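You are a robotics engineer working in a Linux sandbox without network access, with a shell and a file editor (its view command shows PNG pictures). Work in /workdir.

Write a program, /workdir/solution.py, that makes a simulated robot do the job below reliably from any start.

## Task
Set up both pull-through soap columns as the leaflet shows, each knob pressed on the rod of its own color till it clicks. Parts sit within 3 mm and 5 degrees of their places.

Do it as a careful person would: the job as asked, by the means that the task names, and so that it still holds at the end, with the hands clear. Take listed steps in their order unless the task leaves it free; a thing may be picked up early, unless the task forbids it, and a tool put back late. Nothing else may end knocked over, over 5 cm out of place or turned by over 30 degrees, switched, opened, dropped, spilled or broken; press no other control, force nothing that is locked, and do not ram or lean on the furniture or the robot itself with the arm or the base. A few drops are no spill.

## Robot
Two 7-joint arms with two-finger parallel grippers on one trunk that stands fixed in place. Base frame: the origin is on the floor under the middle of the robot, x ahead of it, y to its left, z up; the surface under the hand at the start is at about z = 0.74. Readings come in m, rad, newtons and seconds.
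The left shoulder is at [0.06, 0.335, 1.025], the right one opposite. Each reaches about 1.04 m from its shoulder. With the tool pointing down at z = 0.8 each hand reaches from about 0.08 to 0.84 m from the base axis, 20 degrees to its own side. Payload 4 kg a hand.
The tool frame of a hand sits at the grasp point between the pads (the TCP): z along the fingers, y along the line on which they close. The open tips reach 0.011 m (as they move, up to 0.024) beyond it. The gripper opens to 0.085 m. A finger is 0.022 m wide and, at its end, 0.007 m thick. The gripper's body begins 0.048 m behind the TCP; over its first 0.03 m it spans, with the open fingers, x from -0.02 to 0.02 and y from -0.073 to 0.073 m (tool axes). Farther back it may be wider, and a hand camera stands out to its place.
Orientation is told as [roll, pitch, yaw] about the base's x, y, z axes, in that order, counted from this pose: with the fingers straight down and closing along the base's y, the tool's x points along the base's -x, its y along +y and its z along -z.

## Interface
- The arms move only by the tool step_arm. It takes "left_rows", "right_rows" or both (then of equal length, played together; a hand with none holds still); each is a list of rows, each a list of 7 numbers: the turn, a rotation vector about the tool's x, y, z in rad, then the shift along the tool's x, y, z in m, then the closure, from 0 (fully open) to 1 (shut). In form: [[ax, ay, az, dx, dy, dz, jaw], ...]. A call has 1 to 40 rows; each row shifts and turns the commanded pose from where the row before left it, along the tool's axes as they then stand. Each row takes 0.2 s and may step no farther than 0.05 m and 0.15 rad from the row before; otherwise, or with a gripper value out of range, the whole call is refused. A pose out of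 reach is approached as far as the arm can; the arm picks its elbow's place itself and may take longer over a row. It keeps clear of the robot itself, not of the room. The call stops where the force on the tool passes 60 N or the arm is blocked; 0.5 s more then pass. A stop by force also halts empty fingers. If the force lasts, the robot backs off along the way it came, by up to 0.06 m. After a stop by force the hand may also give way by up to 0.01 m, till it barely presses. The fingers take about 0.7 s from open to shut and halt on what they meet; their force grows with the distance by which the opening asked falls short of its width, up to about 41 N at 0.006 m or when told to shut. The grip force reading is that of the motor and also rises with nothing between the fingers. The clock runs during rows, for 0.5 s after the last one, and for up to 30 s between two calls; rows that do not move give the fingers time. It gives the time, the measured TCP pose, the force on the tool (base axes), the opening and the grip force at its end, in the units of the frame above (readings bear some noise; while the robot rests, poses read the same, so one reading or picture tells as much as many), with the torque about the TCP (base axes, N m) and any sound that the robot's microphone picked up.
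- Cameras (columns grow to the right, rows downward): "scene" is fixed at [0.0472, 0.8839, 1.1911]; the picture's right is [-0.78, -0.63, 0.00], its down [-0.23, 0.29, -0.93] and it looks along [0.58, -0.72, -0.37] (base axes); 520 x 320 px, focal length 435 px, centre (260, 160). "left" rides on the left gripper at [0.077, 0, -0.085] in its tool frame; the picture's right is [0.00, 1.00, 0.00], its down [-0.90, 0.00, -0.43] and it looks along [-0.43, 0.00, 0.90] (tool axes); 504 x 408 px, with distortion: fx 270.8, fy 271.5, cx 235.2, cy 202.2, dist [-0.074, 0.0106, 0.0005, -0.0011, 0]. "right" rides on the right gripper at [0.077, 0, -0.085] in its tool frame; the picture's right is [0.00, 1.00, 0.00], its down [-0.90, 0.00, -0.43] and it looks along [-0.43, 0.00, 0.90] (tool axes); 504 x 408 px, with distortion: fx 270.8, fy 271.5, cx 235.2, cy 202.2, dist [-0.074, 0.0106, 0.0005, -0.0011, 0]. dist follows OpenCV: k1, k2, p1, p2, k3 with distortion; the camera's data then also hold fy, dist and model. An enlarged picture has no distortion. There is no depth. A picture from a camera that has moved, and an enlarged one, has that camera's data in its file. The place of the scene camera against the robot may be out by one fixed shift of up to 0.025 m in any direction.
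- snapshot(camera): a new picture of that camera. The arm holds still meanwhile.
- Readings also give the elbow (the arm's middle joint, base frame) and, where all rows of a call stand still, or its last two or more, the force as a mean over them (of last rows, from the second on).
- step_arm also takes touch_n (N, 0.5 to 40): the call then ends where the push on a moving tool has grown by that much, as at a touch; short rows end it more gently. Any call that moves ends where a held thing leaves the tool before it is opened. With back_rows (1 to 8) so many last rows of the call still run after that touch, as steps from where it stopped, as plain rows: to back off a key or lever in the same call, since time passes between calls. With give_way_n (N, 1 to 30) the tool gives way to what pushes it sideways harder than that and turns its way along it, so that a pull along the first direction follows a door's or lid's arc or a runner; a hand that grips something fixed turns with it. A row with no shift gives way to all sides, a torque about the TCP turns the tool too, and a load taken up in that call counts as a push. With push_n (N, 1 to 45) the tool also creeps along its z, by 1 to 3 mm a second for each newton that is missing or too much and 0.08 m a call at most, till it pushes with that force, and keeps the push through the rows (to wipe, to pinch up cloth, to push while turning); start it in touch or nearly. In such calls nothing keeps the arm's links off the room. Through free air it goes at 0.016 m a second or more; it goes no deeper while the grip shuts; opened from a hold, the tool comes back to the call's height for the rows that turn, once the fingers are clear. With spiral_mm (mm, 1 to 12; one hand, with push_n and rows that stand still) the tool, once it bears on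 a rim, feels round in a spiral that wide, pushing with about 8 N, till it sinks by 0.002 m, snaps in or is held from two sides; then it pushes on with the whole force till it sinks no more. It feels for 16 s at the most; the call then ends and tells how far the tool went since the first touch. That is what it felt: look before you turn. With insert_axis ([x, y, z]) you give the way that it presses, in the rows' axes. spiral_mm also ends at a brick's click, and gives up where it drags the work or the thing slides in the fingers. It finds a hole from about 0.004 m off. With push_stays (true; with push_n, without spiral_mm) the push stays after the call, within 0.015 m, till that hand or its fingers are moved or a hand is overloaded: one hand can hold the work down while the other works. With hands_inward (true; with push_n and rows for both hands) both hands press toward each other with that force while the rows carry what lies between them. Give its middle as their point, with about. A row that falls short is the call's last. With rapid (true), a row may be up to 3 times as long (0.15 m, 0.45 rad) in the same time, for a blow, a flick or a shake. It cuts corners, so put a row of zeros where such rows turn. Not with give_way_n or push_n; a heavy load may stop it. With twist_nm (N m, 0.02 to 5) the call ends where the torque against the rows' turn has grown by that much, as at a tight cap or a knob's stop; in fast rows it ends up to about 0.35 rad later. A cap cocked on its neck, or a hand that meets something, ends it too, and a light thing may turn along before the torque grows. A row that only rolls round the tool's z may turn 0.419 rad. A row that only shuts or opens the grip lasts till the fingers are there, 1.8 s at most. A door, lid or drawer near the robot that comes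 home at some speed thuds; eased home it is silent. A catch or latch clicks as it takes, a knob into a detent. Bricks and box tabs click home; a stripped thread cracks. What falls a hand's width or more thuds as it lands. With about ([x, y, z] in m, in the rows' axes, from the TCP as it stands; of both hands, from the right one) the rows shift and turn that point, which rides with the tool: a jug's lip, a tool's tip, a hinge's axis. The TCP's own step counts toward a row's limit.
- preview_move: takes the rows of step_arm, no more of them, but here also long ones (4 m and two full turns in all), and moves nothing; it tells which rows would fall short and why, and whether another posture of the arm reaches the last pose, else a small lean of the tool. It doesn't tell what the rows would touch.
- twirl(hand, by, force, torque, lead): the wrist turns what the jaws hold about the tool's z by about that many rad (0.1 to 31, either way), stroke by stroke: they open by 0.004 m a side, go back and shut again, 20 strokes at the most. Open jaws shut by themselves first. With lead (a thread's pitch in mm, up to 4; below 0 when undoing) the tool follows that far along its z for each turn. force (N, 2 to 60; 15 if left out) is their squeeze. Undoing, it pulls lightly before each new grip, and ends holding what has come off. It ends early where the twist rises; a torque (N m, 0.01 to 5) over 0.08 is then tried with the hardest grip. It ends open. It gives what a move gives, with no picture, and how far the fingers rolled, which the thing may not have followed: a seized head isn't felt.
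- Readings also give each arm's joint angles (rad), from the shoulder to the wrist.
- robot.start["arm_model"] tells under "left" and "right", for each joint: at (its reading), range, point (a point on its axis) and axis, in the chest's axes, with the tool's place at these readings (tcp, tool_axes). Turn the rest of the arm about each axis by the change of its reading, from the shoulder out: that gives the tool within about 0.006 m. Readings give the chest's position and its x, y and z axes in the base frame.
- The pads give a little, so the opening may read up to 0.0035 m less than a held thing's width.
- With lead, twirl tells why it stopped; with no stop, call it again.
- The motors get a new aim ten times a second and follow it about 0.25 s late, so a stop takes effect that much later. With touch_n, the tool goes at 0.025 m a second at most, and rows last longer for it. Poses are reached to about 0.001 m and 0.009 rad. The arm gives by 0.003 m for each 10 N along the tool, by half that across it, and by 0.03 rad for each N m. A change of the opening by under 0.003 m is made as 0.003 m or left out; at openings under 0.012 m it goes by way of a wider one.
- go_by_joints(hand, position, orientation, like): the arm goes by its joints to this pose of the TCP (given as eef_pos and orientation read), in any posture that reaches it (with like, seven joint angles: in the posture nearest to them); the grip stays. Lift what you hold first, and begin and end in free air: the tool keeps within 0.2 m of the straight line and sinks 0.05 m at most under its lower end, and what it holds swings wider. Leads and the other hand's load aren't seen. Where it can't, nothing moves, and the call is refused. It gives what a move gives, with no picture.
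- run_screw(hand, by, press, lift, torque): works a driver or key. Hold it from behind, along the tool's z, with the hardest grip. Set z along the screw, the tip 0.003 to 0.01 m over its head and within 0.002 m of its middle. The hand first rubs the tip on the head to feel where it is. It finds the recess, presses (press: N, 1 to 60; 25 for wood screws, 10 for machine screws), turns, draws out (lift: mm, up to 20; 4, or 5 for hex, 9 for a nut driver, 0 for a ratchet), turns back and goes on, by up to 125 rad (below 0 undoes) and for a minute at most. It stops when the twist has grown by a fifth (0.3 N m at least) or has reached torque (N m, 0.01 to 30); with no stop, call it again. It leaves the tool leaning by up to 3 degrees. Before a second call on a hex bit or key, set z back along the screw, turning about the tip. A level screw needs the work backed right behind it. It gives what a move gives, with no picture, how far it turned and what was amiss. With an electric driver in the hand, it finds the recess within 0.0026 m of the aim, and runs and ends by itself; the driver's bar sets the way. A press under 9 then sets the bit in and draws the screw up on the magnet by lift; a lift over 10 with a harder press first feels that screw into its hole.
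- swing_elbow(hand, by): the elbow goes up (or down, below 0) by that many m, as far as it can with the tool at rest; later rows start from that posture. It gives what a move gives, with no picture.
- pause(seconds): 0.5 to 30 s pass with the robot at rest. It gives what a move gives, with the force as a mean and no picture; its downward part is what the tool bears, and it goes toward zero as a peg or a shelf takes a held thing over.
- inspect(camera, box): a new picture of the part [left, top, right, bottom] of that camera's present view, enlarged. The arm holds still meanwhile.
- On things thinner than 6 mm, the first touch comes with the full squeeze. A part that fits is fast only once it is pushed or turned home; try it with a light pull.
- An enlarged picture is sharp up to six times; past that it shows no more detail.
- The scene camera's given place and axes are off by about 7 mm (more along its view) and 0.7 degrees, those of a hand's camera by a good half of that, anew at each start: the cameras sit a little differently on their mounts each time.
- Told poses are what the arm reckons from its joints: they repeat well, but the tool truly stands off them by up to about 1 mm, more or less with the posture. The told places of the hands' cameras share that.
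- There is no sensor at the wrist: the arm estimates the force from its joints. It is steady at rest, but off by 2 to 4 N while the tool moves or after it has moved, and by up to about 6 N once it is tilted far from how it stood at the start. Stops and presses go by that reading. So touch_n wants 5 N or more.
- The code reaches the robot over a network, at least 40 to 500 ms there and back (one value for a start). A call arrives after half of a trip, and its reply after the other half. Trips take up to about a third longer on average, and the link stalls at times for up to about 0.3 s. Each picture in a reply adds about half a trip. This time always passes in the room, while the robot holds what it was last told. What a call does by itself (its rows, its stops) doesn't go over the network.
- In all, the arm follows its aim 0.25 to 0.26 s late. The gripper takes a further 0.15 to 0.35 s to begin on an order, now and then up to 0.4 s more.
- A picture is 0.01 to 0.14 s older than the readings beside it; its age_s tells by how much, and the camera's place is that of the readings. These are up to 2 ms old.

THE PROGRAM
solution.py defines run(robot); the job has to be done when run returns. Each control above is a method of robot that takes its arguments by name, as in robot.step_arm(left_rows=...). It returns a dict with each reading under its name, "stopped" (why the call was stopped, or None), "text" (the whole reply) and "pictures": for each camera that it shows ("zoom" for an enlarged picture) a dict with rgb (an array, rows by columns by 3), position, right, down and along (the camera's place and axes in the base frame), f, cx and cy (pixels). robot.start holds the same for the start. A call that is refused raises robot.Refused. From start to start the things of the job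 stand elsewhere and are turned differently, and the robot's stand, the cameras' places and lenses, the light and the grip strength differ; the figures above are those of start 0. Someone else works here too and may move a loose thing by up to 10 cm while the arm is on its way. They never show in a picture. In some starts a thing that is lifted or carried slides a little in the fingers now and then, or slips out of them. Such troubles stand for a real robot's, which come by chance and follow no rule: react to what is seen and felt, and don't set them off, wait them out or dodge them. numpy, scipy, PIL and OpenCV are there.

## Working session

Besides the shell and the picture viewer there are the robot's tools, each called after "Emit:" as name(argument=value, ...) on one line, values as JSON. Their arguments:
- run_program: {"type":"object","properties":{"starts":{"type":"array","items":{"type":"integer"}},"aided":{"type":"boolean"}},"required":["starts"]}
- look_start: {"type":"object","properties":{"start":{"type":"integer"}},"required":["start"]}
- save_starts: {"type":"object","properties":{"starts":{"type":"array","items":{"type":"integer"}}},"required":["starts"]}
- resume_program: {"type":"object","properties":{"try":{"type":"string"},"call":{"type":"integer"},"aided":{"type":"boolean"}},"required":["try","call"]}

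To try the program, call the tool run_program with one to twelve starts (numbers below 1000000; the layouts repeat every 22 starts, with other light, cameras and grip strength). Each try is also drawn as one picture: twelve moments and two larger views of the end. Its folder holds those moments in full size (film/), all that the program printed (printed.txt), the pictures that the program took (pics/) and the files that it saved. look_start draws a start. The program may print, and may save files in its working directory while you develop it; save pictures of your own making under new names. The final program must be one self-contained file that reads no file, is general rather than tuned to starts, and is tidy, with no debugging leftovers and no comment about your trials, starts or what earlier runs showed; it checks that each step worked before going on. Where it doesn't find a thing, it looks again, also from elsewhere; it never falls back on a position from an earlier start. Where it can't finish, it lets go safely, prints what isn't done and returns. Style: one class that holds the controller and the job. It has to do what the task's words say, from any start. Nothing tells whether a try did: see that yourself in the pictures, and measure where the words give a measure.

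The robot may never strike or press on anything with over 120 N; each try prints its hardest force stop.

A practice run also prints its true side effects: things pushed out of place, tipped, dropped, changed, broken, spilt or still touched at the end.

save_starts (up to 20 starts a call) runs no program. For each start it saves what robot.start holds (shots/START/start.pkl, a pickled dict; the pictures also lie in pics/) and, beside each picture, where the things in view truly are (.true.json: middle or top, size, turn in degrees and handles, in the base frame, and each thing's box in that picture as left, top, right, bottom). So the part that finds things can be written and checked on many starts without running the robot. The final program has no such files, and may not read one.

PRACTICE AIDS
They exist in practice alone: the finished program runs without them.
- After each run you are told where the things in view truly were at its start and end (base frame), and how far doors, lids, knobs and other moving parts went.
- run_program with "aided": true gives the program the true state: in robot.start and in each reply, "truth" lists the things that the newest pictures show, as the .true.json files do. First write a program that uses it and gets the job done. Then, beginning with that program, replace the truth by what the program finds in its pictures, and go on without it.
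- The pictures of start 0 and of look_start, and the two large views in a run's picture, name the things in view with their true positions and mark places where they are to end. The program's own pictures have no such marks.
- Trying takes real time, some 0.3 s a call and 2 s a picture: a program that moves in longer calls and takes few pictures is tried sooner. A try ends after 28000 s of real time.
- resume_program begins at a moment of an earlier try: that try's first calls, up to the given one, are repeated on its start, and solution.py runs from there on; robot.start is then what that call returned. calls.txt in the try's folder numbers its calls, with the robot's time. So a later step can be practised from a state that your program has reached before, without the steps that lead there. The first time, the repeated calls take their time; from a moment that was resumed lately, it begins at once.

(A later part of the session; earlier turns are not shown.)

```bash
cd /workdir && sed -n 1,520p src/b_job.py
```

```text
# ---------------------------------------------------------------- the arms and the room that they need

DOWN = np.diag([-1.0, 1.0, -1.0])
FULL_OPENING = 0.085
CRUISE = TABLE + 0.19  # an empty hand travels no lower than this, above whatever may have been moved
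SURVEY_HEIGHT = TABLE + 0.29
PARKING_HEIGHT = TABLE + 0.34
EASY_POSTURE = [-0.5, 0.3, 0.0, 1.5, 0.0, 1.3, 2.6]
OUT_OF_REACH = 'the pose is out of reach'
WRIST_SOLIDS = [disc(42, -175, -95), disc(47, -330, -175), block(34, 22, -120, -72, x=73),
                block(26, 45, -185, -140, x=66), block(11, 25, -135, -88, x=-51)]


def tool_pose(state):
    """The pose for a state (x, y, z, lean about x, lean about y, heading)."""
    return frame(rotation([*state[3:5], 0]) @ rotation(UP * state[5]) @ DOWN, state[:3])


def bearing(arm, point):
    return np.arctan2(point[1] - arm.shoulder[1], point[0] - arm.shoulder[0])


def tool_state(arm, pose, roll=2.7):
    """The state for a pose, with the heading counted so that the wrist's roll is near the given one."""
    lean, outward = swing(-UP, pose[:3, 2]), bearing(arm, apply(pose, -0.309 * UP))
    heading = heading_of(rotation(-lean) @ pose[:3, :3] @ DOWN)
    middle = outward + arm.side * roll
    return np.array([*pose[:3, 3], *lean[:2], middle + wrapped(heading - middle)])


def strain(arm, pose):
    """How near the pose brings the arm to its limits, or the wrist to turning over: 0 is easy and 1 is out of reach."""
    upper, fore = 0.4208, 0.3143
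    wrist = apply(pose, -0.309 * UP) - arm.shoulder
    distance = np.linalg.norm(wrist)
    slope = np.arcsin(wrist[2] / distance) - np.arccos(np.clip((fore ** 2 + distance ** 2 - upper ** 2) / (2 * fore * distance), -1, 1))
    along, above = ((np.cos(angle) * unit(wrist * [1, 1, 0]) + np.sin(angle) * UP) @ pose[:3, 2] for angle in (slope, slope + np.pi / 2))
    return max(ramp(distance, 0.68, 0.727), ramp(distance, 0.30, 0.255), ramp(along, -0.23, -0.42), 0.85 * ramp(above, -0.15, 0.25))


def stance(arm, point, heading):
    """A pose with the TCP at the point, leaning outward no more than the reach asks for."""
    for lean in (0, 0.15, 0.3, 0.45):
        pose = tool_pose([*point, *(rotation(UP * bearing(arm, point)) @ [0, -lean, 0])[:2], heading])
        if strain(arm, pose) < 0.8:
            break
    return pose


def roll_of(arm, pose):
    return arm.side * (tool_state(arm, pose)[5] - bearing(arm, apply(pose, -0.309 * UP)))


@functools.lru_cache
def hand_cloud(*openings):
    """Points on the fingertips and on the rest of the hand at these openings, in the tool's frame."""
    fingers = [model(finger_solids(opening)).solids for opening in openings]
    return (surface(np.vstack([solids[:2] for solids in fingers]), 4 * MM),
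            surface(np.vstack([solids[2:] for solids in fingers] + [model(WRIST_SOLIDS).solids]), 15 * MM))


def relief(things, berth=8):
    """Height maps of the things, widened by 2 mm, by the hand's berth and by 16 mm."""
    heights = np.full(PLAN_SIZE, TABLE, np.float32)
    pieces = [apply(thing.pose, corners(solid)) for thing in things for solid in thing.shape.solids]
    for piece in sorted(pieces, key=lambda piece: piece[:, 2].max()):
        cv2.fillConvexPoly(heights, cv2.convexHull(np.rint(to_cells(piece)[:, ::-1]).astype(np.int32)), piece[:, 2].max())
    tight, loose, wide = (cv2.dilate(heights, cv2.getStructuringElement(cv2.MORPH_ELLIPSE, (size, size))) for size in (3, berth + 1, 17))
    return Record(tight=tight, loose=loose, wide=wide)


def look_up(plan, points):
    cells = np.clip(np.rint(to_cells(points)).astype(int), 0, np.array(PLAN_SIZE) - 1)
    return plan[cells[..., 0], cells[..., 1]]


def spread(poses, cloud):
    poses = np.asarray(poses)
    return cloud @ poses[:, :3, :3].transpose(0, 2, 1) + poses[:, None, :3, 3]


def clearance(poses, cloud, heights):
    """For each pose, the least height of the cloud's points over the map."""
    points = spread(poses, cloud)
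    return (points[..., 2] - look_up(heights, points)).min(1)


def crowding(poses, openings, ground, least):
    """For each pose, a cost for how little room the hand has; infinite where it does not fit."""
    tips, rest = hand_cloud(*openings)
    fits = (clearance(poses, tips, ground.tight) > least) & (clearance(poses, rest, ground.loose) > 3 * MM)
    cost = 0.6 * (clearance(poses, tips, ground.loose) < least) + 0.4 * (clearance(poses, rest, ground.wide) < 8 * MM)
    return np.where(fits, cost, np.inf)


def route(arm, start, end, cloud, ground, floor):
    """Three legs (up, across and down) between two states that keep the cloud off everything, or None."""
    span = (end - start)[:2]
    is_short = np.linalg.norm(span) < 0.06 and np.abs(end - start)[3:].max() < 0.4
    heights, margin = (ground.loose, 5 * MM) if is_short else (ground.wide, 14 * MM)
    share = np.linspace(0, 1, 4 + int(np.linalg.norm(span) / 0.01 + np.abs(end - start)[3:].max() / 0.1))
    options = []
    for bend in (0,) if is_short else (0, -0.07, 0.07, -0.14, 0.14):
        line = start + share[:, None] * (end - start)
        line[:, :2] += bend * np.sin(np.pi * share)[:, None] * unit(span[::-1] * [-1, 1])
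        lack = margin - clearance([tool_pose(state) for state in line], cloud, heights)
        height = max([0 if is_short else floor, *(line[:, 2] + lack)[lack > 0]])
        line[:, 2] = np.interp(share, (0, 1), np.maximum((start[2], end[2]), height))
        if all(strain(arm, tool_pose(state)) < 1 for state in line[2::3]):
            options.append((line[:, 2].mean() + 0.25 * abs(bend), [np.array([start, line[0]]), line, np.array([line[-1], end])]))
    return min(options, key=lambda option: option[0])[1] if options else None


def paced(states, shift, turn):
    """Poses along the states, eased at both ends, at most that shift and that turn apart."""
    steps = np.diff(states, axis=0)
    effort = np.r_[0, np.cumsum(np.maximum(np.linalg.norm(steps[:, :3], axis=1) / shift,
                                           (np.linalg.norm(steps[:, 3:5], axis=1) + abs(steps[:, 5])) / turn))]
    if effort[-1] < 1e-3:
        return []
    share = np.linspace(0, 1, int(1.3 * effort[-1]) + 2)[1:]
    share -= 0.3 * np.sin(2 * np.pi * share) / (2 * np.pi)
    return [tool_pose(np.array([np.interp(at * effort[-1], effort, column) for column in states.T])) for at in share]


def straight(start, end, shift):
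    """Poses on the straight line to the end, at most that shift apart."""
    turn, way = rotation_vector(end[:3, :3] @ start[:3, :3].T), end[:3, 3] - start[:3, 3]
    count = 1 + int(max(np.linalg.norm(way) / shift, np.linalg.norm(turn) / 0.1))
    return [nudged(start, np.r_[way, turn] * (index + 1) / count, start[:3, 3]) for index in range(count)]


def as_rows(start, poses, jaw):
    steps = [inverse(before) @ after for before, after in zip([start, *poses], poses)]
    return [[*map(float, rotation_vector(step[:3, :3])), *map(float, step[:3, 3]), float(jaw)] for step in steps]


def apart(one, other):
    """The distance and the angle between two poses."""
    return np.linalg.norm(one[:3, 3] - other[:3, 3]), np.linalg.norm(rotation_vector(one[:3, :3] @ other[:3, :3].T))


# ---------------------------------------------------------------- the job

# In mm. width: between the pads; tips, top: the lowest and the highest place for the pads on the standing part;
# waists: how far from its end the pads begin on the fallen part; axis: the height of the lying part's axis.
# Over the stand's foot, seat: where the part's foot ends; entries: where it first meets a hole or a pin, and of
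# which part. slack: how far the fingertips pass down beside what carries the part; aside: a step back to see past it.
HANDLING = {
    'cup': Record(width=59.4, tips=10, top=20, waists=[2.5], axis=29.7,
                  seat=17, entries=[(24, None)], slack=0, aside=0),
    'yoke': Record(width=24.1, tips=1.8, top=9, waists=[], axis=0,
                   seat=66, entries=[(75, None)], slack=6, aside=0),
    'tube': Record(width=51.6, tips=66, top=90, waists=[50, 34, 66], axis=25.8,
                   seat=21, entries=[(75, 'yoke'), (37, None)], slack=0, aside=0),
    'rod': Record(width=8, tips=101, top=126, waists=[50, 32, 68], axis=13,
                  seat=21, entries=[(111, 'tube')], slack=0, aside=30),
    'guide': Record(width=56, tips=4.5, top=15, waists=[2.5], axis=28,
                    seat=105, entries=[(147, 'rod'), (111, 'tube')], slack=8, aside=45),
    'knob': Record(width=25, tips=5, top=17, waists=[2.5], axis=12.5,
                   seat=137, entries=[(147, 'rod')], slack=0, aside=20),
}
# The angles between the hand and the part's axis, in degrees, for each way in which a part may rest.
LEANS = {'upright': (0, 12, 22, 30), 'lying': (50, 58, 66, 90), 'inverted': (130, 140, 148)}
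CANTS = (0, -0.25, 0.25, -0.45, 0.45, -0.6, 0.6)  # in rad about a lying part's axis, to get a finger in beside it
WAYS = {'yoke': ['upright'], 'tube': ['upright', 'lying'], 'rod': ['upright', 'lying']}
ATTEMPTS = 12

# The leaflet's order: (part, colour, pocket), where pocket 1 is the left one.
ORDER = [('cup', 'orange', -1), ('cup', 'orange', 1), ('yoke', 'black', 0), ('tube', None, 1), ('tube', None, -1),
         ('rod', 'teal', -1), ('rod', 'pink', 1), ('guide', 'white', 1), ('guide', 'white', -1),
         ('knob', 'teal', -1), ('knob', 'pink', 1)]

# How far a pose may be off: sideways, in height, in tilt and in heading.
DOUBT = {'leaflet': (0.012, 0.002, 0.004, 0.05), 'stand': (0.006, 0.001, 0.002, 0.05),
         'board': (0.008, 0.0003, 0.001, 0.05), 'ring': (0.003, 0.0005, 0.001, 0.01)}
LOOSE_DOUBT = (0.004, 0.003, 0.13, 0.06)
FALLEN_DOUBT = (0.007, 0.014, 0.25, 0.1)
SEATED_DOUBT = (0.0015, 0.0006, 0.008, 0.02)
FOUND, CONVINCING = 0.38, 0.62  # matches at which a thing counts as seen, and as seen beyond doubt


def grips(part):
    """Ways to hold the part, the best first; hold is the tool's pose in the part's frame."""
    facts, way, options = HANDLING[part.kind], way_of(part.pose), []
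    for degrees, sign, more, room in itertools.product(LEANS[way], (1, -1), (0, 2, 4), (17, 9)):
        lean = np.radians(degrees)
        axes, corner = rotation([0, sign * lean, 0]) @ DOWN, 11 * np.sin(lean)
        across = max(-7, 2.5 + 11 * abs(np.cos(lean)) - facts.axis)
        if way == 'upright':
            height = facts.tips + more + corner
            tips = [(min(0, height - facts.top) / 2 * np.tan(lean), height)] * int((lean > 0 or sign > 0) and facts.tips + more < facts.top - 4)
        elif way == 'lying':
            tips = [(min(across + 2.5 * more, facts.width / 8 - 3.5), waist + corner) for waist in facts.waists]
        else:
            tips = [(across, part.shape.hull[:, 2].max() / MM - waist - more - corner) for waist in facts.waists]
        for index, (x, z) in enumerate(tips):
            hold = frame(axes, np.array([sign * x, 0, z]) * MM - axes[:, 2] * fingertip(facts.width * MM))
            cost = (2.5 * lean if way == 'upright' else 0.4 * index) + 0.25 * more + 0.7 * (room < 10)
            options.append(Record(cost=cost, hold=hold, opening=(facts.width + room) * MM, family=(degrees, sign, index)))
    return sorted(options, key=lambda option: option.cost)


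@functools.lru_cache
def pinches(kind, way):
    """Makeshift grips from above, the best first, that serve only to take a part out of a tight place."""
    part, width, options = new_thing(kind, None, np.eye(4)), HANDLING[kind].width * MM, []
    is_long = way == 'lying' and kind in ('tube', 'rod')
    offsets = np.linspace(-1, 1, 11) * (part.shape.centre[2] - 18 * MM) if is_long else (0, -6 * MM, 6 * MM)
    turns = np.radians(range(0, 360, 30 if kind == 'knob' else 180) if way == 'lying' else [0])
    for turn, lean, offset, depth, room in itertools.product(turns, (0, 0.4, -0.4, 0.8, -0.8), offsets, (7, 2.5), (17, 9)):
        level = rotation([0, np.pi / 2 if is_long else resting_tilt(kind, way), 0]) @ rotation(UP * turn) @ DOWN
        axes, corner = level @ rotation([0, lean, 0]), 11 * abs(np.tan(lean)) * is_long
        hold = frame(axes, part.shape.centre + level[:, 0] * offset + axes[:, 2] * ((depth - corner) * MM - fingertip(width)))
        if not overlap(part, new_thing('hand', None, hold, model(finger_solids(width + room * MM))), -MM):
            cost = abs(lean) + 0.5 * abs(offset) / max(offsets) + 0.3 * abs(np.sin(2 * turn)) + 0.4 * (depth < 5) + 0.7 * (room < 10)
            options.append(Record(cost=cost, hold=hold, opening=width + room * MM, family=(turn, lean, offset)))
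    return sorted(options, key=lambda option: option.cost)


def spun(shape, pose, hold, tool, cants=(0,)):
    """The tool's poses for the shape at that pose, turned about its axis; a lying one is held from above, or so far off it."""
    if way_of(pose) == 'lying':
        angles = np.arctan2(pose[2, 1], pose[2, 0]) + np.r_[cants, np.add(cants, np.pi)]
    elif shape.is_round:
        wanted = pose[:3, :3].T @ tool[:3, 1]
        angles = np.arctan2(wanted[1], wanted[0]) - np.arctan2(hold[1, 1], hold[0, 1]) + np.radians(range(0, 360, 15))
    else:
        angles = 0, np.pi
    return [pose @ frame(rotation(UP * angle)) @ hold for angle in angles]


def approach_of(part, pick):
    """The direction from which the open fingers come down on both sides of the part."""
    return part.pose[:3, 2] if way_of(part.pose) == 'upright' else unit(UP - pick[2, 1] * pick[:3, 1])


def backed_off(part, pick, more=0.0):
    """The tool's pose on its way to the pick at which the fingers are clear of the part, or that much farther back."""
    facts = HANDLING[part.kind]
    depth = facts.top - facts.tips if way_of(part.pose) == 'upright' else facts.width / 2 + 12
    return shifted(pick, approach_of(part, pick) * ((depth + 10) * MM + more))


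class ColumnSetup:
    """Drives the arms, keeps track of the things on the table and works through the leaflet."""

    def __init__(self, robot):
        self.robot, self.readings, self.heard = robot, dict(robot.start), ''
        self.arms = [self.new_arm('left', 1), self.new_arm('right', -1)]
        self.leaflet, self.stand = new_thing('leaflet', 'white'), new_thing('stand', 'brown')
        self.steps = [Record(kind=kind, colour=colour, pocket=pocket, part=None, done=False, clicked=False, attempts=0)
                      for kind, colour, pocket in ORDER]
        parts = [new_thing(kind, colour) for kind, colour, _ in ORDER]
        self.things = [self.leaflet, self.stand, *(new_thing('board', 'tan') for _ in range(2)),
                       *(part for part in parts if part.colour), *(new_thing('ring', 'brown') for _ in range(2)),
                       *(part for part in parts if not part.colour)]
        self.table, self.surveys, self.is_stale = None, 0, True

    def new_arm(self, name, side):
        arm = Record(name=name, side=side, shoulder=np.array([0.06, 0.335 * side, 1.025]),
                     parking=[0.42, 0.52 * side, PARKING_HEIGHT], is_parked=False,
                     lens=self.readings['pictures'][name], mount=None, gray=None,
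                     jaw=0.0, load=None, hold=None, goal=None, heading=0.0, mishaps=0)
        arm.aim = self.tool(arm)
        arm.camera = inverse(arm.aim) @ new_view(arm.lens, name, []).told
        return arm

    # ------------------------------------------------------------ moving

    def tool(self, arm):
        axes = Rotation.from_euler('xyz', self.readings[arm.name + '_orientation']).as_matrix() @ DOWN
        return frame(axes, self.readings[arm.name + '_eef_pos'])

    def opening(self, arm):
        return float(np.clip(self.readings[arm.name + '_width'], 0, FULL_OPENING))

    def state(self, arm):
        return tool_state(arm, arm.aim, 2.9 - self.readings[arm.name + '_joint angles'][6])

    def drive(self, arm, poses, **options):
        """Plays the poses and keeps track of the commanded pose. Returns why it stopped early, if it did."""
        arm.is_parked = False
        for first in range(0, len(poses), 40):
            batch = poses[first:first + 40]
            reply = self.robot.step_arm(**{arm.name + '_rows': as_rows(arm.aim, batch, arm.jaw)}, **options)
            self.readings.update(reply)
            self.heard += reply['text']
            tool, aim = self.tool(arm), batch[-1]
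            distance, angle = apart(tool, aim)
            shift = (tool - aim)[:3, 3] * (1 if reply['stopped'] or distance > 2.5 * MM else 0.25)
            turn = rotation_vector(tool[:3, :3] @ aim[:3, :3].T) * (1 if angle > 0.04 else 0.2)
            arm.aim = nudged(aim, np.r_[shift, turn], aim[:3, 3])
            if arm.load:
                arm.load.pose = tool @ inverse(arm.hold)
                self.check_load(arm, reply['stopped'])
            if reply['stopped'] or distance > 0.015 or angle > 0.1:
                return reply['stopped'] or OUT_OF_REACH
        return None

    def check_load(self, arm, was_stopped):
        if was_stopped and 'as was asked' not in was_stopped:
            self.readings.update(self.robot.pause(seconds=1.0))
        if not self.is_gripping(arm, arm.load):
            part, arm.load = arm.load, None
            part.pose = None
            raise RuntimeError(f'the {part.kind} slipped out of the {arm.name} hand')

    def is_gripping(self, arm, part):
        return abs(self.opening(arm) / MM + 1 - HANDLING[part.kind].width) < (6.5 if part.kind == 'knob' else 3.5)

    def set_opening(self, arm, opening):
        arm.jaw = float(np.clip(1 - opening / FULL_OPENING, 0, 1))

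    def cloud(self, arm, openings, load=None, hold=None):
        tips, rest = hand_cloud(*(round(opening, 3) for opening in openings))
        carried = [apply(inverse(hold), surface(load.shape.solids, 8 * MM))] if load else []
        return np.vstack([tips[::3], rest, *carried])

    def move(self, arm, goal, floor=CRUISE):
        """Takes the hand to the goal, over and around whatever is in the way."""
        if self.is_twisted(arm) and not self.can_follow(arm, [goal]):
            self.untwist(arm)
        openings = [self.opening(arm)] + ([] if arm.load else [FULL_OPENING * (1 - arm.jaw)])
        cloud, ground = self.cloud(arm, openings, arm.load, arm.hold), relief(self.others())
        legs = route(arm, self.state(arm), tool_state(arm, goal), cloud, ground, 0 if arm.load else floor)
        if legs is None:
            raise RuntimeError(f'there is no free way for the {arm.name} hand')
        poses = []
        for leg in legs:
            part = paced(leg, 0.035 if arm.load else 0.045, 0.14)
            poses += part + part[-1:]
        stopped = self.drive(arm, poses or [goal])
        if stopped == OUT_OF_REACH:
            self.untwist(arm)
        if stopped:
            raise RuntimeError(f'the {arm.name} hand was stopped: {stopped}')
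        if apart(self.tool(arm), goal)[0] > 2.5 * MM:
            self.drive(arm, straight(arm.aim, goal, 0.01) + [goal])

    def slide(self, arm, shift, step=0.02):
        return self.drive(arm, straight(arm.aim, shifted(arm.aim, shift), step))

    def park(self, arm):
        """Takes the open hand out of the way, and the arm out of any twisted posture."""
        if arm.is_parked:
            return
        self.set_opening(arm, FULL_OPENING)
        self.move(arm, tool_pose([*arm.parking, 0, 0, arm.side]), CRUISE if self.surveys else SURVEY_HEIGHT)
        joints = self.readings[arm.name + '_joint angles']
        if abs(joints[0]) > 1.6 or abs(joints[4]) > 0.8:
            self.untwist(arm)
        arm.is_parked = True

    def is_twisted(self, arm):
        """Whether the wrist is nearly straight or has turned over."""
        return self.readings[arm.name + '_joint angles'][5] < 0.2

    def untwist(self, arm):
        """Lifts the hand over everything, then takes the arm by its joints to an easy posture at its parking place."""
        self.slide(arm, UP * max(0, PARKING_HEIGHT - arm.aim[2, 3]))
        if arm.aim[2, 3] > CRUISE + 0.03:
            self.readings.update(self.robot.go_by_joints(hand=arm.name, position=arm.parking,
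                                                         orientation=[0, 0, arm.side], like=EASY_POSTURE))
            arm.aim = self.tool(arm)

    def take_turn(self, arm):
        for other in self.arms:
            if other is not arm:
                self.park(other)

    def can_follow(self, arm, goals):
        """Whether the robot itself expects to reach these poses one after the other."""
        states = [self.state(arm)] + [tool_state(arm, goal) for goal in goals]
        poses = [pose for leg in zip(states, states[1:]) for pose in paced(np.array(leg), 0.6, 1.4)]
        try:
            return 'every row is in reach' in self.robot.preview_move(**{arm.name + '_rows': as_rows(arm.aim, poses, arm.jaw)})['text']
        except self.robot.Refused:
            return True

    # ------------------------------------------------------------ looking

    def others(self, thing=None):
        """The things that stand on the table at known places, but for this one."""
        return [other for other in self.things
                if other.pose is not None and not among(other, [thing, *(arm.load for arm in self.arms)])]

    def seated(self):
        return [step.part for step in self.steps if step.done]

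    def loose_parts(self):
        return [thing for thing in self.things if thing.kind in PARTS and not among(thing, self.seated())]

    def nearer_arm(self, point):
        return self.arms[int(point[1] < 0)]

    def look(self, arm, around=(), margin=0.012, box=None):
        """A picture from the hand's camera: the whole view, or enlarged around these things."""
        tool, lens = self.tool(arm), arm.lens
        size = np.array(lens['rgb'].shape[1::-1])
        if around:
            local = apply(inverse(tool @ arm.camera), np.vstack([apply(thing.pose, thing.shape.hull) for thing in around]))
            rays = np.clip(local[:, :2] / np.maximum(local[:, 2:], 0.02), -1.2, 1.2)
            pixels = lens['f'] * rays * (1 + lens['dist'][0] * (rays ** 2).sum(1))[:, None] + [lens['cx'], lens['cy']]
            extent = np.ptp(pixels, axis=0) + 2 * margin * lens['f'] / max(0.05, local[:, 2].min())
            extent = size * np.clip((extent / size).max(), 0.2, 1)
            corner = np.clip((pixels.min(0) + pixels.max(0) - extent) / 2, 0, size - extent)
            box = [*corner, *(corner + extent)]
        picture = self.robot.inspect(camera=arm.name, box=[int(edge) for edge in box or [0, 0, *size]])['pictures']['zoom']
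        blockers = [new_thing('hand', None, tool, model(finger_solids(self.opening(arm))))]
        view = new_view(picture, arm.name, blockers + ([moved(arm.load, arm.load.pose)] if arm.load else []))
        self.calibrate_view(arm, view)
        return view

    @staticmethod
    def calibrate_view(arm, view):
        view.gray, view.camera = arm.gray, view.told if arm.mount is None else view.told @ arm.mount

    def adopt(self, thing, found):
        """Takes over a fitted pose; what sits on the stand goes along with it."""
        pose = found.pose
        if thing is self.stand:
            wanted = np.pi / 2 if thing.pose is None else heading_of(thing.pose)
            if abs(wrapped(heading_of(pose) - wanted)) > np.pi / 2:
                pose = pose @ frame(rotation(UP * np.pi))
            for part in self.seated():
                part.pose = pose @ inverse(thing.pose) @ part.pose
        elif thing.kind in ('tube', 'yoke'):
            outward = unit((centre_of(found) - self.nearer_arm(centre_of(found)).shoulder) * [1, 1, 0])
            if pose[:3, 2] @ (UP - 0.5 * outward) < -0.05:
                pose = pose @ frame(rotation([np.pi, 0, 0]), 2 * thing.shape.centre)
        thing.pose, thing.match = pose, found.match

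    def sightings(self, thing, views, others, way):
        """Fits of the thing, resting on the table in that way, at the likeliest places in the views."""
        views = [unexplained(view, [self.table, *others]) for view in views]
        wide = views if thing.kind == 'tube' else [view for view in views if view.f < 300] or views
        points = plan_points(TABLE)
        region = lies_over(self.table, points, 0.012) & (points[..., 0] < (0.9 if thing.kind in PARTS else 2))
        poses = candidates(thing, way, wide, region, TABLE + 4 * MM * (thing.kind in PARTS), 8 if thing.kind == 'tube' else 3)
        if (thing.kind, way) == ('tube', 'lying'):
            poses = [swept(moved(thing, pose), views, others) for pose in poses]
        return self.likely_fits(thing, poses, views, others, DOUBT.get(thing.kind, LOOSE_DOUBT))

    def sightings_aloft(self, part, views):
        """Fits of a part that may have fallen onto other things or against them."""
        others, mounted = self.others(part), [self.stand, *self.seated()]
        misleading = [other for other in others if other is self.leaflet or other.colour == part.colour
                      or not part.colour and not among(other, mounted)]
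        views = [unexplained(view, [self.table, *misleading]) for view in views]
        close = [view for view in views if view.f > 300]
        heights = cv2.dilate(relief([other for other in others if other is not self.leaflet]).tight, np.ones((41, 41)))
        poses = [pose for way in WAYS.get(part.kind, LEANS) for rise in (12, 36, 70, 112)
                 for pose in candidates(part, way, close, heights > TABLE + 0.65 * rise * MM, TABLE + rise * MM, 2)]
        seats = [self.seat(step) for step in self.steps if step.kind == part.kind and not step.done]
        return (self.likely_fits(part, poses, views, others, FALLEN_DOUBT)
                + self.likely_fits(part, seats, views, others, LOOSE_DOUBT))

    def likely_fits(self, thing, poses, views, others, doubt):
        guesses = [moved(thing, pose) for pose in poses]
        fits = [fit(guess, clearest(guess, views, others, 3), others, doubt) for guess in guesses]
        return [found for found in fits if found.match > FOUND and self.is_possible(found, others)]

    def is_possible(self, thing, others):
        """Whether the part would rest on something, outside of the other things."""
        if thing.kind not in PARTS:
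            return True
        hull = apply(thing.pose, thing.shape.hull)
        below = clearance([np.eye(4)], hull, relief(others).loose)[0]
        return (hull[:, 2].min() > TABLE - 6 * MM and below < 8 * MM and lies_over(self.table, centre_of(thing))
                and all(gap(thing, other) > 0.03 for other in others if other.kind == thing.kind)
                and all(overlap(thing, other, (6 if other is self.leaflet else 3) * MM) < 0.02 for other in others if gap(thing, other) < 0.3))

    def find(self, thing, views):
        """Searches the views for the thing, however it rests. Returns the best fit, or None."""
        others, fits = self.others(thing), []
        for way in WAYS.get(thing.kind, LEANS) if thing.kind in PARTS else ['upright']:
            fits += self.sightings(thing, views, others, way)
            if fits and likeliest(fits).match > CONVINCING:
                return likeliest(fits)
        if thing.was_lifted and self.stand.pose is not None:
            fits += self.sightings_aloft(thing, views)
        return likeliest(fits)

    def survey(self):
        """Looks over the whole table with both hands and finds every thing that is not on the stand."""
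        views, shift = {}, 0.035 * np.array([(0, 0), (1, 1), (-1, -1), (1, -1), (-1, 1)][self.surveys % 5])
        for arm in self.arms:
            self.take_turn(arm)
            self.set_opening(arm, FULL_OPENING)
            views[arm.name] = []
            for x, y in np.array([(0.42, 0.16), (0.62, 0.18), (0.61, 0.38), (0.38, 0.37)]) + shift:
                place = [x, y * arm.side, SURVEY_HEIGHT]
                self.move(arm, tool_pose([*place, 0, 0, bearing(arm, place) + 0.4 * arm.side]), SURVEY_HEIGHT)
                views[arm.name] += [self.look(arm, box=box) for box in (None, (0, 30, 280, 257), (200, 30, 480, 257))]
            if arm.gray is None:
                arm.gray = table_gray(views[arm.name])
        self.surveys += 1
        for arm in self.arms[::-1]:
            for view in views[arm.name]:
                self.calibrate_view(arm, view)
        self.table = table_top(sum(views.values(), []))
        for arm in self.arms[::-1]:
            if arm.mount is None:
                self.place_things([self.leaflet, self.stand], sum(views.values(), []), keep=True)
                views[arm.name] += self.calibrate(arm)
                for view in views[arm.name]:
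                    self.calibrate_view(arm, view)
        views, checked = sum(views.values(), []), []
        self.table = table_top(views)
        self.check_seated(views)
        things = [thing for thing in self.things if not among(thing, self.seated())]
        for _ in range(3):
            self.place_things(things, views)
            things = [thing for thing in things if thing.kind in PARTS and (thing.pose is None or thing.match < CONVINCING - 0.1)]
            unsure = [thing for thing in things if thing.pose is not None and all(gap(thing, other) > 0.02 for other in checked)]
            if not unsure:
                break
```

```bash
cd /workdir && sed -n 520,1100p src/b_job.py | head -330
```

```text
                break
            for thing in unsure:
                checked.append(moved(thing, thing.pose))
                spot = new_thing('spot', None, frame(origin=centre_of(thing)), model([disc(45, -20, 45)]))
                views.append(self.look(self.reach_over(centre_of(thing)), [spot, thing]))
        for part in self.loose_parts():
            if part.pose is not None:
                others = self.others(part)
                self.adopt(part, self.at_rest(part, clearest(part, views, others, 3), others))
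        self.is_stale = self.surveys < 3 and any(part.pose is None for part in self.loose_parts())

    def check_seated(self, views):
        """Takes back each step whose part has nothing on it yet and is no longer in its place."""
        self.place_things([self.stand], views)
        for index, step in enumerate(self.steps):
            if step.done and not any(later.done and later.pocket * step.pocket >= 0 for later in self.steps[index + 1:]):
                part, others = by_edges(step.part), self.others(step.part)
                if fit(part, clearest(part, views, others, 3), others, SEATED_DOUBT).match < FOUND + 0.1:
                    step.done = self.sits_in_place(self.reach_over(centre_of(part)), step)

    def reach_over(self, point):
        """Brings the nearer hand straight over the point, and returns its arm."""
        arm = self.nearer_arm(point)
        self.take_turn(arm)
        self.move(arm, stance(arm, [*point[:2], CRUISE + 0.02], bearing(arm, point) + 0.6 * arm.side))
        return arm

    def place_things(self, things, views, keep=False):
        """Confirms the things that are where they were, then searches for the rest."""
        missing = []
        for thing in things:
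            if thing.pose is not None and not keep:
                others = self.others(thing)
                guess = moved(thing, thing.pose if thing.kind in PARTS else levelled(thing.pose))
                found = fit(guess, clearest(guess, views, others, 3), others, DOUBT.get(thing.kind, LOOSE_DOUBT))
                if found.match > FOUND + 0.1:
                    self.adopt(thing, found)
                    continue
            if thing.pose is None or not keep:
                missing.append(thing)
        for thing in missing:
            if thing.kind in PARTS:
                thing.pose = None
        for thing in missing:
            found = self.find(thing, views)
            if found:
                self.adopt(thing, found)

    def calibrate(self, arm):
        """Finds how the camera sits on the hand, from views of the stand from all sides."""
        if self.stand.pose is None:
            raise RuntimeError('the stand was not found')
        self.take_turn(arm)
        centre, ground, views = centre_of(self.stand), relief(self.others()), []
        outward = bearing(arm, centre)
        for roll, out, across in ((0.45, 0.0, 0.0), (1.8, 0.3, 0.0), (3.3, 0.45, 0.0), (4.7, 0.15, 0.25)):
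            for distance, more in itertools.product((0.30, 0.34, 0.38), (0, 0.15, 0.3)):
                lean = rotation(UP * outward) @ [across * arm.side, -out - more, 0]
                pose = tool_pose([0, 0, 0, *lean[:2], outward + arm.side * roll])
                pose = shifted(pose, centre - apply(pose @ arm.camera, UP * distance))
                if (pose[2, 3] > CRUISE - 0.01 and strain(arm, pose) < 0.9
                        and clearance([pose], hand_cloud(FULL_OPENING)[1], ground.wide)[0] > 0.025 and self.can_follow(arm, [pose])):
                    self.move(arm, pose)
                    views.append(self.look(arm, [self.stand], 0.025))
                    break
        fits = [(fit(self.stand, [view], [self.leaflet] * (self.leaflet.pose is not None), (0.007, 0.007, 0.01, 0.05)), view) for view in views]
        fits = [(found, trace(found, view, [])) for found, view in fits if found.match > CONVINCING]
        if len(fits) < 3:
            self.stand.pose = None
            raise RuntimeError('the stand was not seen well enough to calibrate on')
        arm.mount, self.stand.pose = mount_correction(self.stand, fits)
        return views

    def refresh(self, view, skip):
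        """Follows up any loose part that the view should show and does not."""
        for part in self.loose_parts():
            if among(part, self.others(skip)):
                others = self.others(part)
                seen = trace(part, view, others)
                match = fit(part, [view], others, LOOSE_DOUBT).match if seen and seen.share > 0.5 else 1
                found = self.find(part, [view]) if match < FOUND else None
                if found and found.match > FOUND + 0.1 and gap(found, part) < 0.14:
                    self.adopt(part, found)
                elif match < FOUND / 2:
                    self.is_stale = True

    def measure(self, part, views):
        """The best fit of a loose part near its known place."""
        others, part = self.others(part), by_edges(part)
        best = fit(part, views, others, LOOSE_DOUBT)
        if best.match < CONVINCING + 0.1 or part.kind == 'knob':
            rival = likeliest([fit(guess, views, others, LOOSE_DOUBT) for guess in other_attitudes(part)])
            best = rival if rival.evidence > best.evidence + 3 else best
        return self.at_rest(best, views, others)

    @staticmethod
    def at_rest(found, views, others):
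        """The fit of the part as it would rest there, if that agrees with the views; else the free fit."""
        rest = settled(found, others)
        rest = fit(rest, views, others, (0.002, 0.001, 0.004 + 0.1 * min(0.3, np.sin(tilt_of(rest.pose))), 0.03))
        if any(overlap(rest, other, 1.5 * MM) > 0.02 for other in others if other.kind == 'stand'):
            rest = judged(settled(rest, others), views, others)
        return rest if rest.match > found.match - 0.08 or rest.evidence > found.evidence else found

    def locate(self, arm, part):
        """Finds the part from above, also where someone has moved it."""
        whole, close = self.look(arm), self.look(arm, [part], 0.02)
        self.refresh(whole, part)
        found = self.measure(part, [close])
        if found.match < FOUND + 0.05 or not self.is_possible(found, self.others(part)):
            found = self.find(part, [whole])
        if not found:
            part.pose = None
            raise RuntimeError(f'the {part.kind} is no longer where it was')
        self.adopt(part, found)

    def locate_stand(self, view):
        others = self.others(self.stand)
        found = fit(moved(by_edges(self.stand), levelled(self.stand.pose)), [view], others, (0.003, 0.001, 0.002, 0.02))
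        if found.match < FOUND + 0.1:
            found = likeliest(self.sightings(self.stand, [view], [other for other in others if not among(other, self.seated())], 'upright'))
        if not found:
            raise RuntimeError('the stand is no longer where it was')
        self.adopt(self.stand, found)

    def measure_load(self, arm):
        """Finds how the part sits in the fingers."""
        part, tool = arm.load, self.tool(arm)
        view = self.look(arm, [part], 0.012)
        view.blockers = view.blockers[:1]
        guess, doubt = by_edges(part), (0.002, 0.002, 0.04, 0.03)
        best = fit(guess, [view], [], doubt)
        if best.match < CONVINCING:
            grip = apply(tool, UP * (fingertip(self.opening(arm)) - 6 * MM))
            slips = [nudged(guess.pose, np.r_[-UP * drop, tool[:3, 1] * angle], grip)
                     for angle in (-0.36, -0.24, -0.12, 0, 0.12, 0.24, 0.36) for drop in (0, 5 * MM, 10 * MM)]
            slipped = likeliest([fit(moved(guess, pose), [view], [], doubt) for pose in slips])
            best = slipped if slipped.match > best.match + 0.08 else best
        if best.match > FOUND:
            part.pose, arm.hold = best.pose, inverse(best.pose) @ tool

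    # ------------------------------------------------------------ planning

    def seat(self, step):
        return self.stand.pose @ frame(origin=(step.pocket * POCKET, 0, HANDLING[step.kind].seat * MM))

    def free_spots(self, part, way):
        """Flat, free places where the part can rest in that way, near it and within reach of both arms."""
        heights, cloud, goals = relief(self.others(part)).tight, surface(part.shape.solids, 0.012), []
        is_flat = (heights == cv2.dilate(heights, None)) & (heights < TABLE + 7 * MM) & lies_over(self.table, plan_points(TABLE))
        room = cv2.distanceTransform(is_flat.astype(np.uint8), cv2.DIST_L2, 5) * CELL
        points = lattice(np.arange(0.3, 0.67, 0.02), np.arange(-0.44, 0.45, 0.02), [0])
        points[:, 2] = look_up(heights, points)
        turns = [0] if part.shape.is_round and way == 'upright' else [0, 1, -1]
        for turn in turns:
            poses = [resting(part.shape, rotation(UP * (bearing(self.nearer_arm(point), point) + np.pi + 1.4 * turn))
                             @ rotation([0, resting_tilt(part.kind, way), 0]), point) for point in points]
            margins = look_up(room, spread(poses, cloud)).min(1)
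            costs = (np.linalg.norm(points[:, :2] - [0.45, 0], axis=1) + 0.5 * np.linalg.norm((points - part.pose[:3, 3])[:, :2], axis=1)
                     + 0.3 * abs(turn) + 0.3 * ramp(margins, 0.035, 0.01) + np.where(margins > 0.01, 0, np.inf))
            for _ in range(6):
                best = costs.argmin()
                if np.isfinite(costs[best]):
                    goals.append(Record(pose=poses[best], rise=0.02, step=None, cost=costs[best], slack=0))
                costs[np.linalg.norm(points - points[best], axis=1) < 0.1] = np.inf
        return goals

    def seat_goal(self, step):
        facts = HANDLING[step.kind]
        return Record(pose=self.seat(step), rise=(facts.entries[0][0] - facts.seat + 16) * MM, step=step, cost=0,
                      slack=facts.slack * MM)

    def moves(self, part, step):
        """Grips, goals and maps for the part's next move, by preference: to its seat, its foot, its side, or just clear."""
        way, ground = way_of(part.pose), relief(self.others(part))
        if way == 'upright':
            yield grips(part), [self.seat_goal(step)], ground
        if way != 'inverted':
            yield grips(part), self.free_spots(part, 'upright'), ground
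        if way != 'upright':
            spots = [goal for goal in self.free_spots(part, 'lying') if self.can_be_stood_up(moved(part, goal.pose), ground)]
            yield grips(part), spots, ground
        yield pinches(part.kind, way), self.free_spots(part, way), relief(self.others(part), berth=4)

    def can_be_stood_up(self, part, ground):
        grip = next(grip for grip in grips(part) if grip.family == (LEANS['lying'][1], 1, 0))
        return self.pickings(self.nearer_arm(part.pose[:3, 3]), part, grip, ground)[1].min() < 2

    def pose_costs(self, arm, poses, room, ceiling):
        """The cost of working at each pose, given the cost of the room there; the arm must also reach the ceiling."""
        costs = np.array(room, float)
        for index in np.nonzero(np.isfinite(costs))[0]:
            pose = poses[index]
            roll, effort = roll_of(arm, pose), max(strain(arm, shifted(pose, UP * rise)) for rise in (0, max(0, ceiling - pose[2, 3])))
            lean = tilt_of(pose @ frame(DOWN))
            usable = effort < 1 and 0.3 < roll < 5.15 and lean < 1.35
            costs[index] += 1.2 * effort ** 2 + 0.6 * lean + 0.3 * ramp(roll, 0.6, 0.3) if usable else np.inf
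        return costs

    def pickings(self, arm, part, grip, ground):
        """The tool's poses that take the part with this grip, and their costs."""
        poses, openings = spun(part.shape, part.pose, grip.hold, arm.aim, CANTS), (HANDLING[part.kind].width * MM, grip.opening)
        room = np.maximum(*(crowding([shifted(pose, approach_of(part, pose) * rise) for pose in poses], openings, ground, MM)
                            for rise in (0, 0.03)))
        costs = self.pose_costs(arm, poses, room, CRUISE) + 3 * abs(np.array(poses)[:, 2, 1]) * (way_of(part.pose) == 'lying')
        return poses, grip.cost + costs + 0.5 * (arm.side * part.pose[1, 3] < 0)

    def placings(self, arm, part, hold, goal, ground, least):
        """The tool's poses that put the part at the goal, and their costs."""
        width = HANDLING[part.kind].width * MM
        poses = spun(part.shape, goal.pose, hold, arm.aim)
        room = crowding(poses, (width, width + 12 * MM), ground, least - goal.slack)
        return poses, goal.cost + self.pose_costs(arm, poses, room, max(CRUISE, poses[0][2, 3] + goal.rise))

    def plans(self, part, options, goals, ground, inertia):
        """Ways to take the part to one of the goals, the cheapest first; inertia favours the hand's present turn."""
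        plans, served = [], set()
        for grip, arm in itertools.product(options, self.arms):
            if (grip.family, arm.name) in served or sum(plan.cost < grip.cost + 1 for plan in plans) >= 6:
                continue
            picks, pick_costs = self.pickings(arm, part, grip, ground)
            if not np.isfinite(pick_costs).any():
                continue
            states = np.array([tool_state(arm, pick) for pick in picks])
            pick_costs += abs(states - self.state(arm))[:, 3:].sum(1) * (0.08 + inertia) + 2 * inertia * arm.is_parked
            ends = []
            for goal in goals:
                places, place_costs = self.placings(arm, part, grip.hold, goal, ground, 0.5 * MM)
                ends += [(place, cost, goal) for place, cost in zip(places, place_costs) if np.isfinite(cost)]
            if ends or len(goals) > 1:
                served.add((grip.family, arm.name))
            if not ends:
                continue
            turns = abs(states[:, 5:] - [tool_state(arm, place)[5] for place, _, _ in ends])
            costs = pick_costs[:, None] + [cost for _, cost, _ in ends] + 0.1 * turns
            for _ in range(2):
                first, second = np.unravel_index(costs.argmin(), costs.shape)
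                if np.isfinite(costs[first, second]):
                    plans.append(Record(cost=costs[first, second], arm=arm, pick=picks[first], place=ends[second][0],
                                        goal=ends[second][2], opening=grip.opening, hold=grip.hold))
                costs[abs(states[:, 5] - states[first, 5]) < 0.6] = np.inf
        return sorted(plans, key=lambda plan: plan.cost)

    def plan(self, part, step, inertia):
        """The best way to take the part toward its seat that the robot can follow, or None."""
        width = HANDLING[part.kind].width * MM
        for options, goals, ground in self.moves(part, step):
            for plan in self.plans(part, options, goals, ground, inertia)[:12]:
                arm, above = plan.arm, shifted(plan.place, UP * plan.goal.rise)
                legs = route(arm, tool_state(arm, plan.pick), tool_state(arm, above), self.cloud(arm, [width], part, plan.hold), ground, 0)
                if legs:
                    self.take_turn(arm)
                    way = [shifted(plan.pick, UP * 0.06), plan.pick, tool_pose(legs[1][0]), tool_pose(legs[1][-1]), plan.place]
                    if self.can_follow(arm, way):
                        return plan
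        return None

    def placing(self, arm, goal):
        """The tool's pose that puts the held part at the goal, as the part now sits in the fingers."""
        poses, costs = self.placings(arm, arm.load, arm.hold, goal, relief(self.others()), (-2 if goal.step else -12) * MM)
        costs += 0.6 * abs(np.array([tool_state(arm, pose)[5] for pose in poses]) - arm.heading)
        if not np.isfinite(costs.min()):
            raise RuntimeError(f'the {arm.load.kind} cannot be put down as it is held')
        arm.heading = tool_state(arm, poses[costs.argmin()])[5]
        return poses[costs.argmin()]

    # ------------------------------------------------------------ handling

    def fetch(self, part, step):
        """Grips the part and lifts it. Returns the arm that holds it."""
        for looks in range(7):
            plan = self.plan(part, step, 0.3 * looks ** 2)
            if not plan and looks:
                raise RuntimeError(f'no hand can take the {part.kind} from where it is')
            if not plan:
                self.locate(self.reach_over(centre_of(part)), part)
                continue
            arm, hover = plan.arm, backed_off(part, plan.pick, 0.012)
            distance, angle = apart(self.tool(arm), hover)
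            self.set_opening(arm, plan.opening)
            if looks > 1 and distance < 0.008 and angle < 0.15:
                break
            if looks and np.linalg.norm((self.tool(arm) - hover)[:2, 3]) < 0.06:
                self.move(arm, hover, 0)
            else:
                high = shifted(hover, UP * max(0.02, CRUISE - hover[2, 3]))
                self.move(arm, high if way_of(part.pose) == 'upright' else stance(arm, high[:3, 3], tool_state(arm, high)[5]))
            self.locate(arm, part)
        else:
            raise RuntimeError(f'the {part.kind} was not seen at the same place twice')
        self.grip(arm, part, plan)
        self.slide(arm, UP * 0.025, 0.009)
        return arm

    def grip(self, arm, part, plan):
        """Lowers the open hand over the part and shuts it."""
        self.drive(arm, straight(arm.aim, backed_off(part, plan.pick), 0.008))
        lag = (self.tool(arm) - arm.aim)[:3, 3]
        late = shifted(plan.pick, approach_of(part, plan.pick) * 0.004 - lag)
        self.drive(arm, straight(arm.aim, late, 0.005) + straight(late, shifted(plan.pick, -lag), 0.002), touch_n=8)
        if apart(self.tool(arm), plan.pick)[0] > 3.5 * MM:
            raise RuntimeError(f'the fingers met something on their way to the {part.kind}')
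        self.set_opening(arm, 0)
        self.drive(arm, [arm.aim])
        if not self.is_gripping(arm, part):
            self.set_opening(arm, plan.opening)
            self.drive(arm, [arm.aim])
            raise RuntimeError(f'the {part.kind} is not in the grip')
        arm.load, arm.hold, arm.goal, arm.mishaps = part, plan.hold, plan.goal, 0
        arm.heading, part.was_lifted = tool_state(arm, plan.place)[5], True

    def release(self, arm, rise):
        """Lets go of the load and draws the hand off upward."""
        part, arm.load = arm.load, None
        self.set_opening(arm, HANDLING[part.kind].width * MM + 12 * MM)
        self.drive(arm, [arm.aim])
        self.slide(arm, UP * rise, 0.015)

    def set_down(self, arm, goal):
        """Puts the load down on a free spot."""
        place, hold = self.placing(arm, goal), arm.hold
        self.move(arm, shifted(place, UP * goal.rise))
        self.measure_load(arm)
        if apart(hold, arm.hold)[1] > 0.1:
            place = self.placing(arm, goal)
        place = shifted(place, (goal.pose - place @ inverse(arm.hold))[:3, 3])
        self.move(arm, shifted(place, UP * 0.012))
        self.drive(arm, straight(arm.aim, shifted(place, -UP * 0.004), 0.0015), touch_n=6)
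        arm.load.pose = goal.pose
        self.release(arm, 0.06)
```

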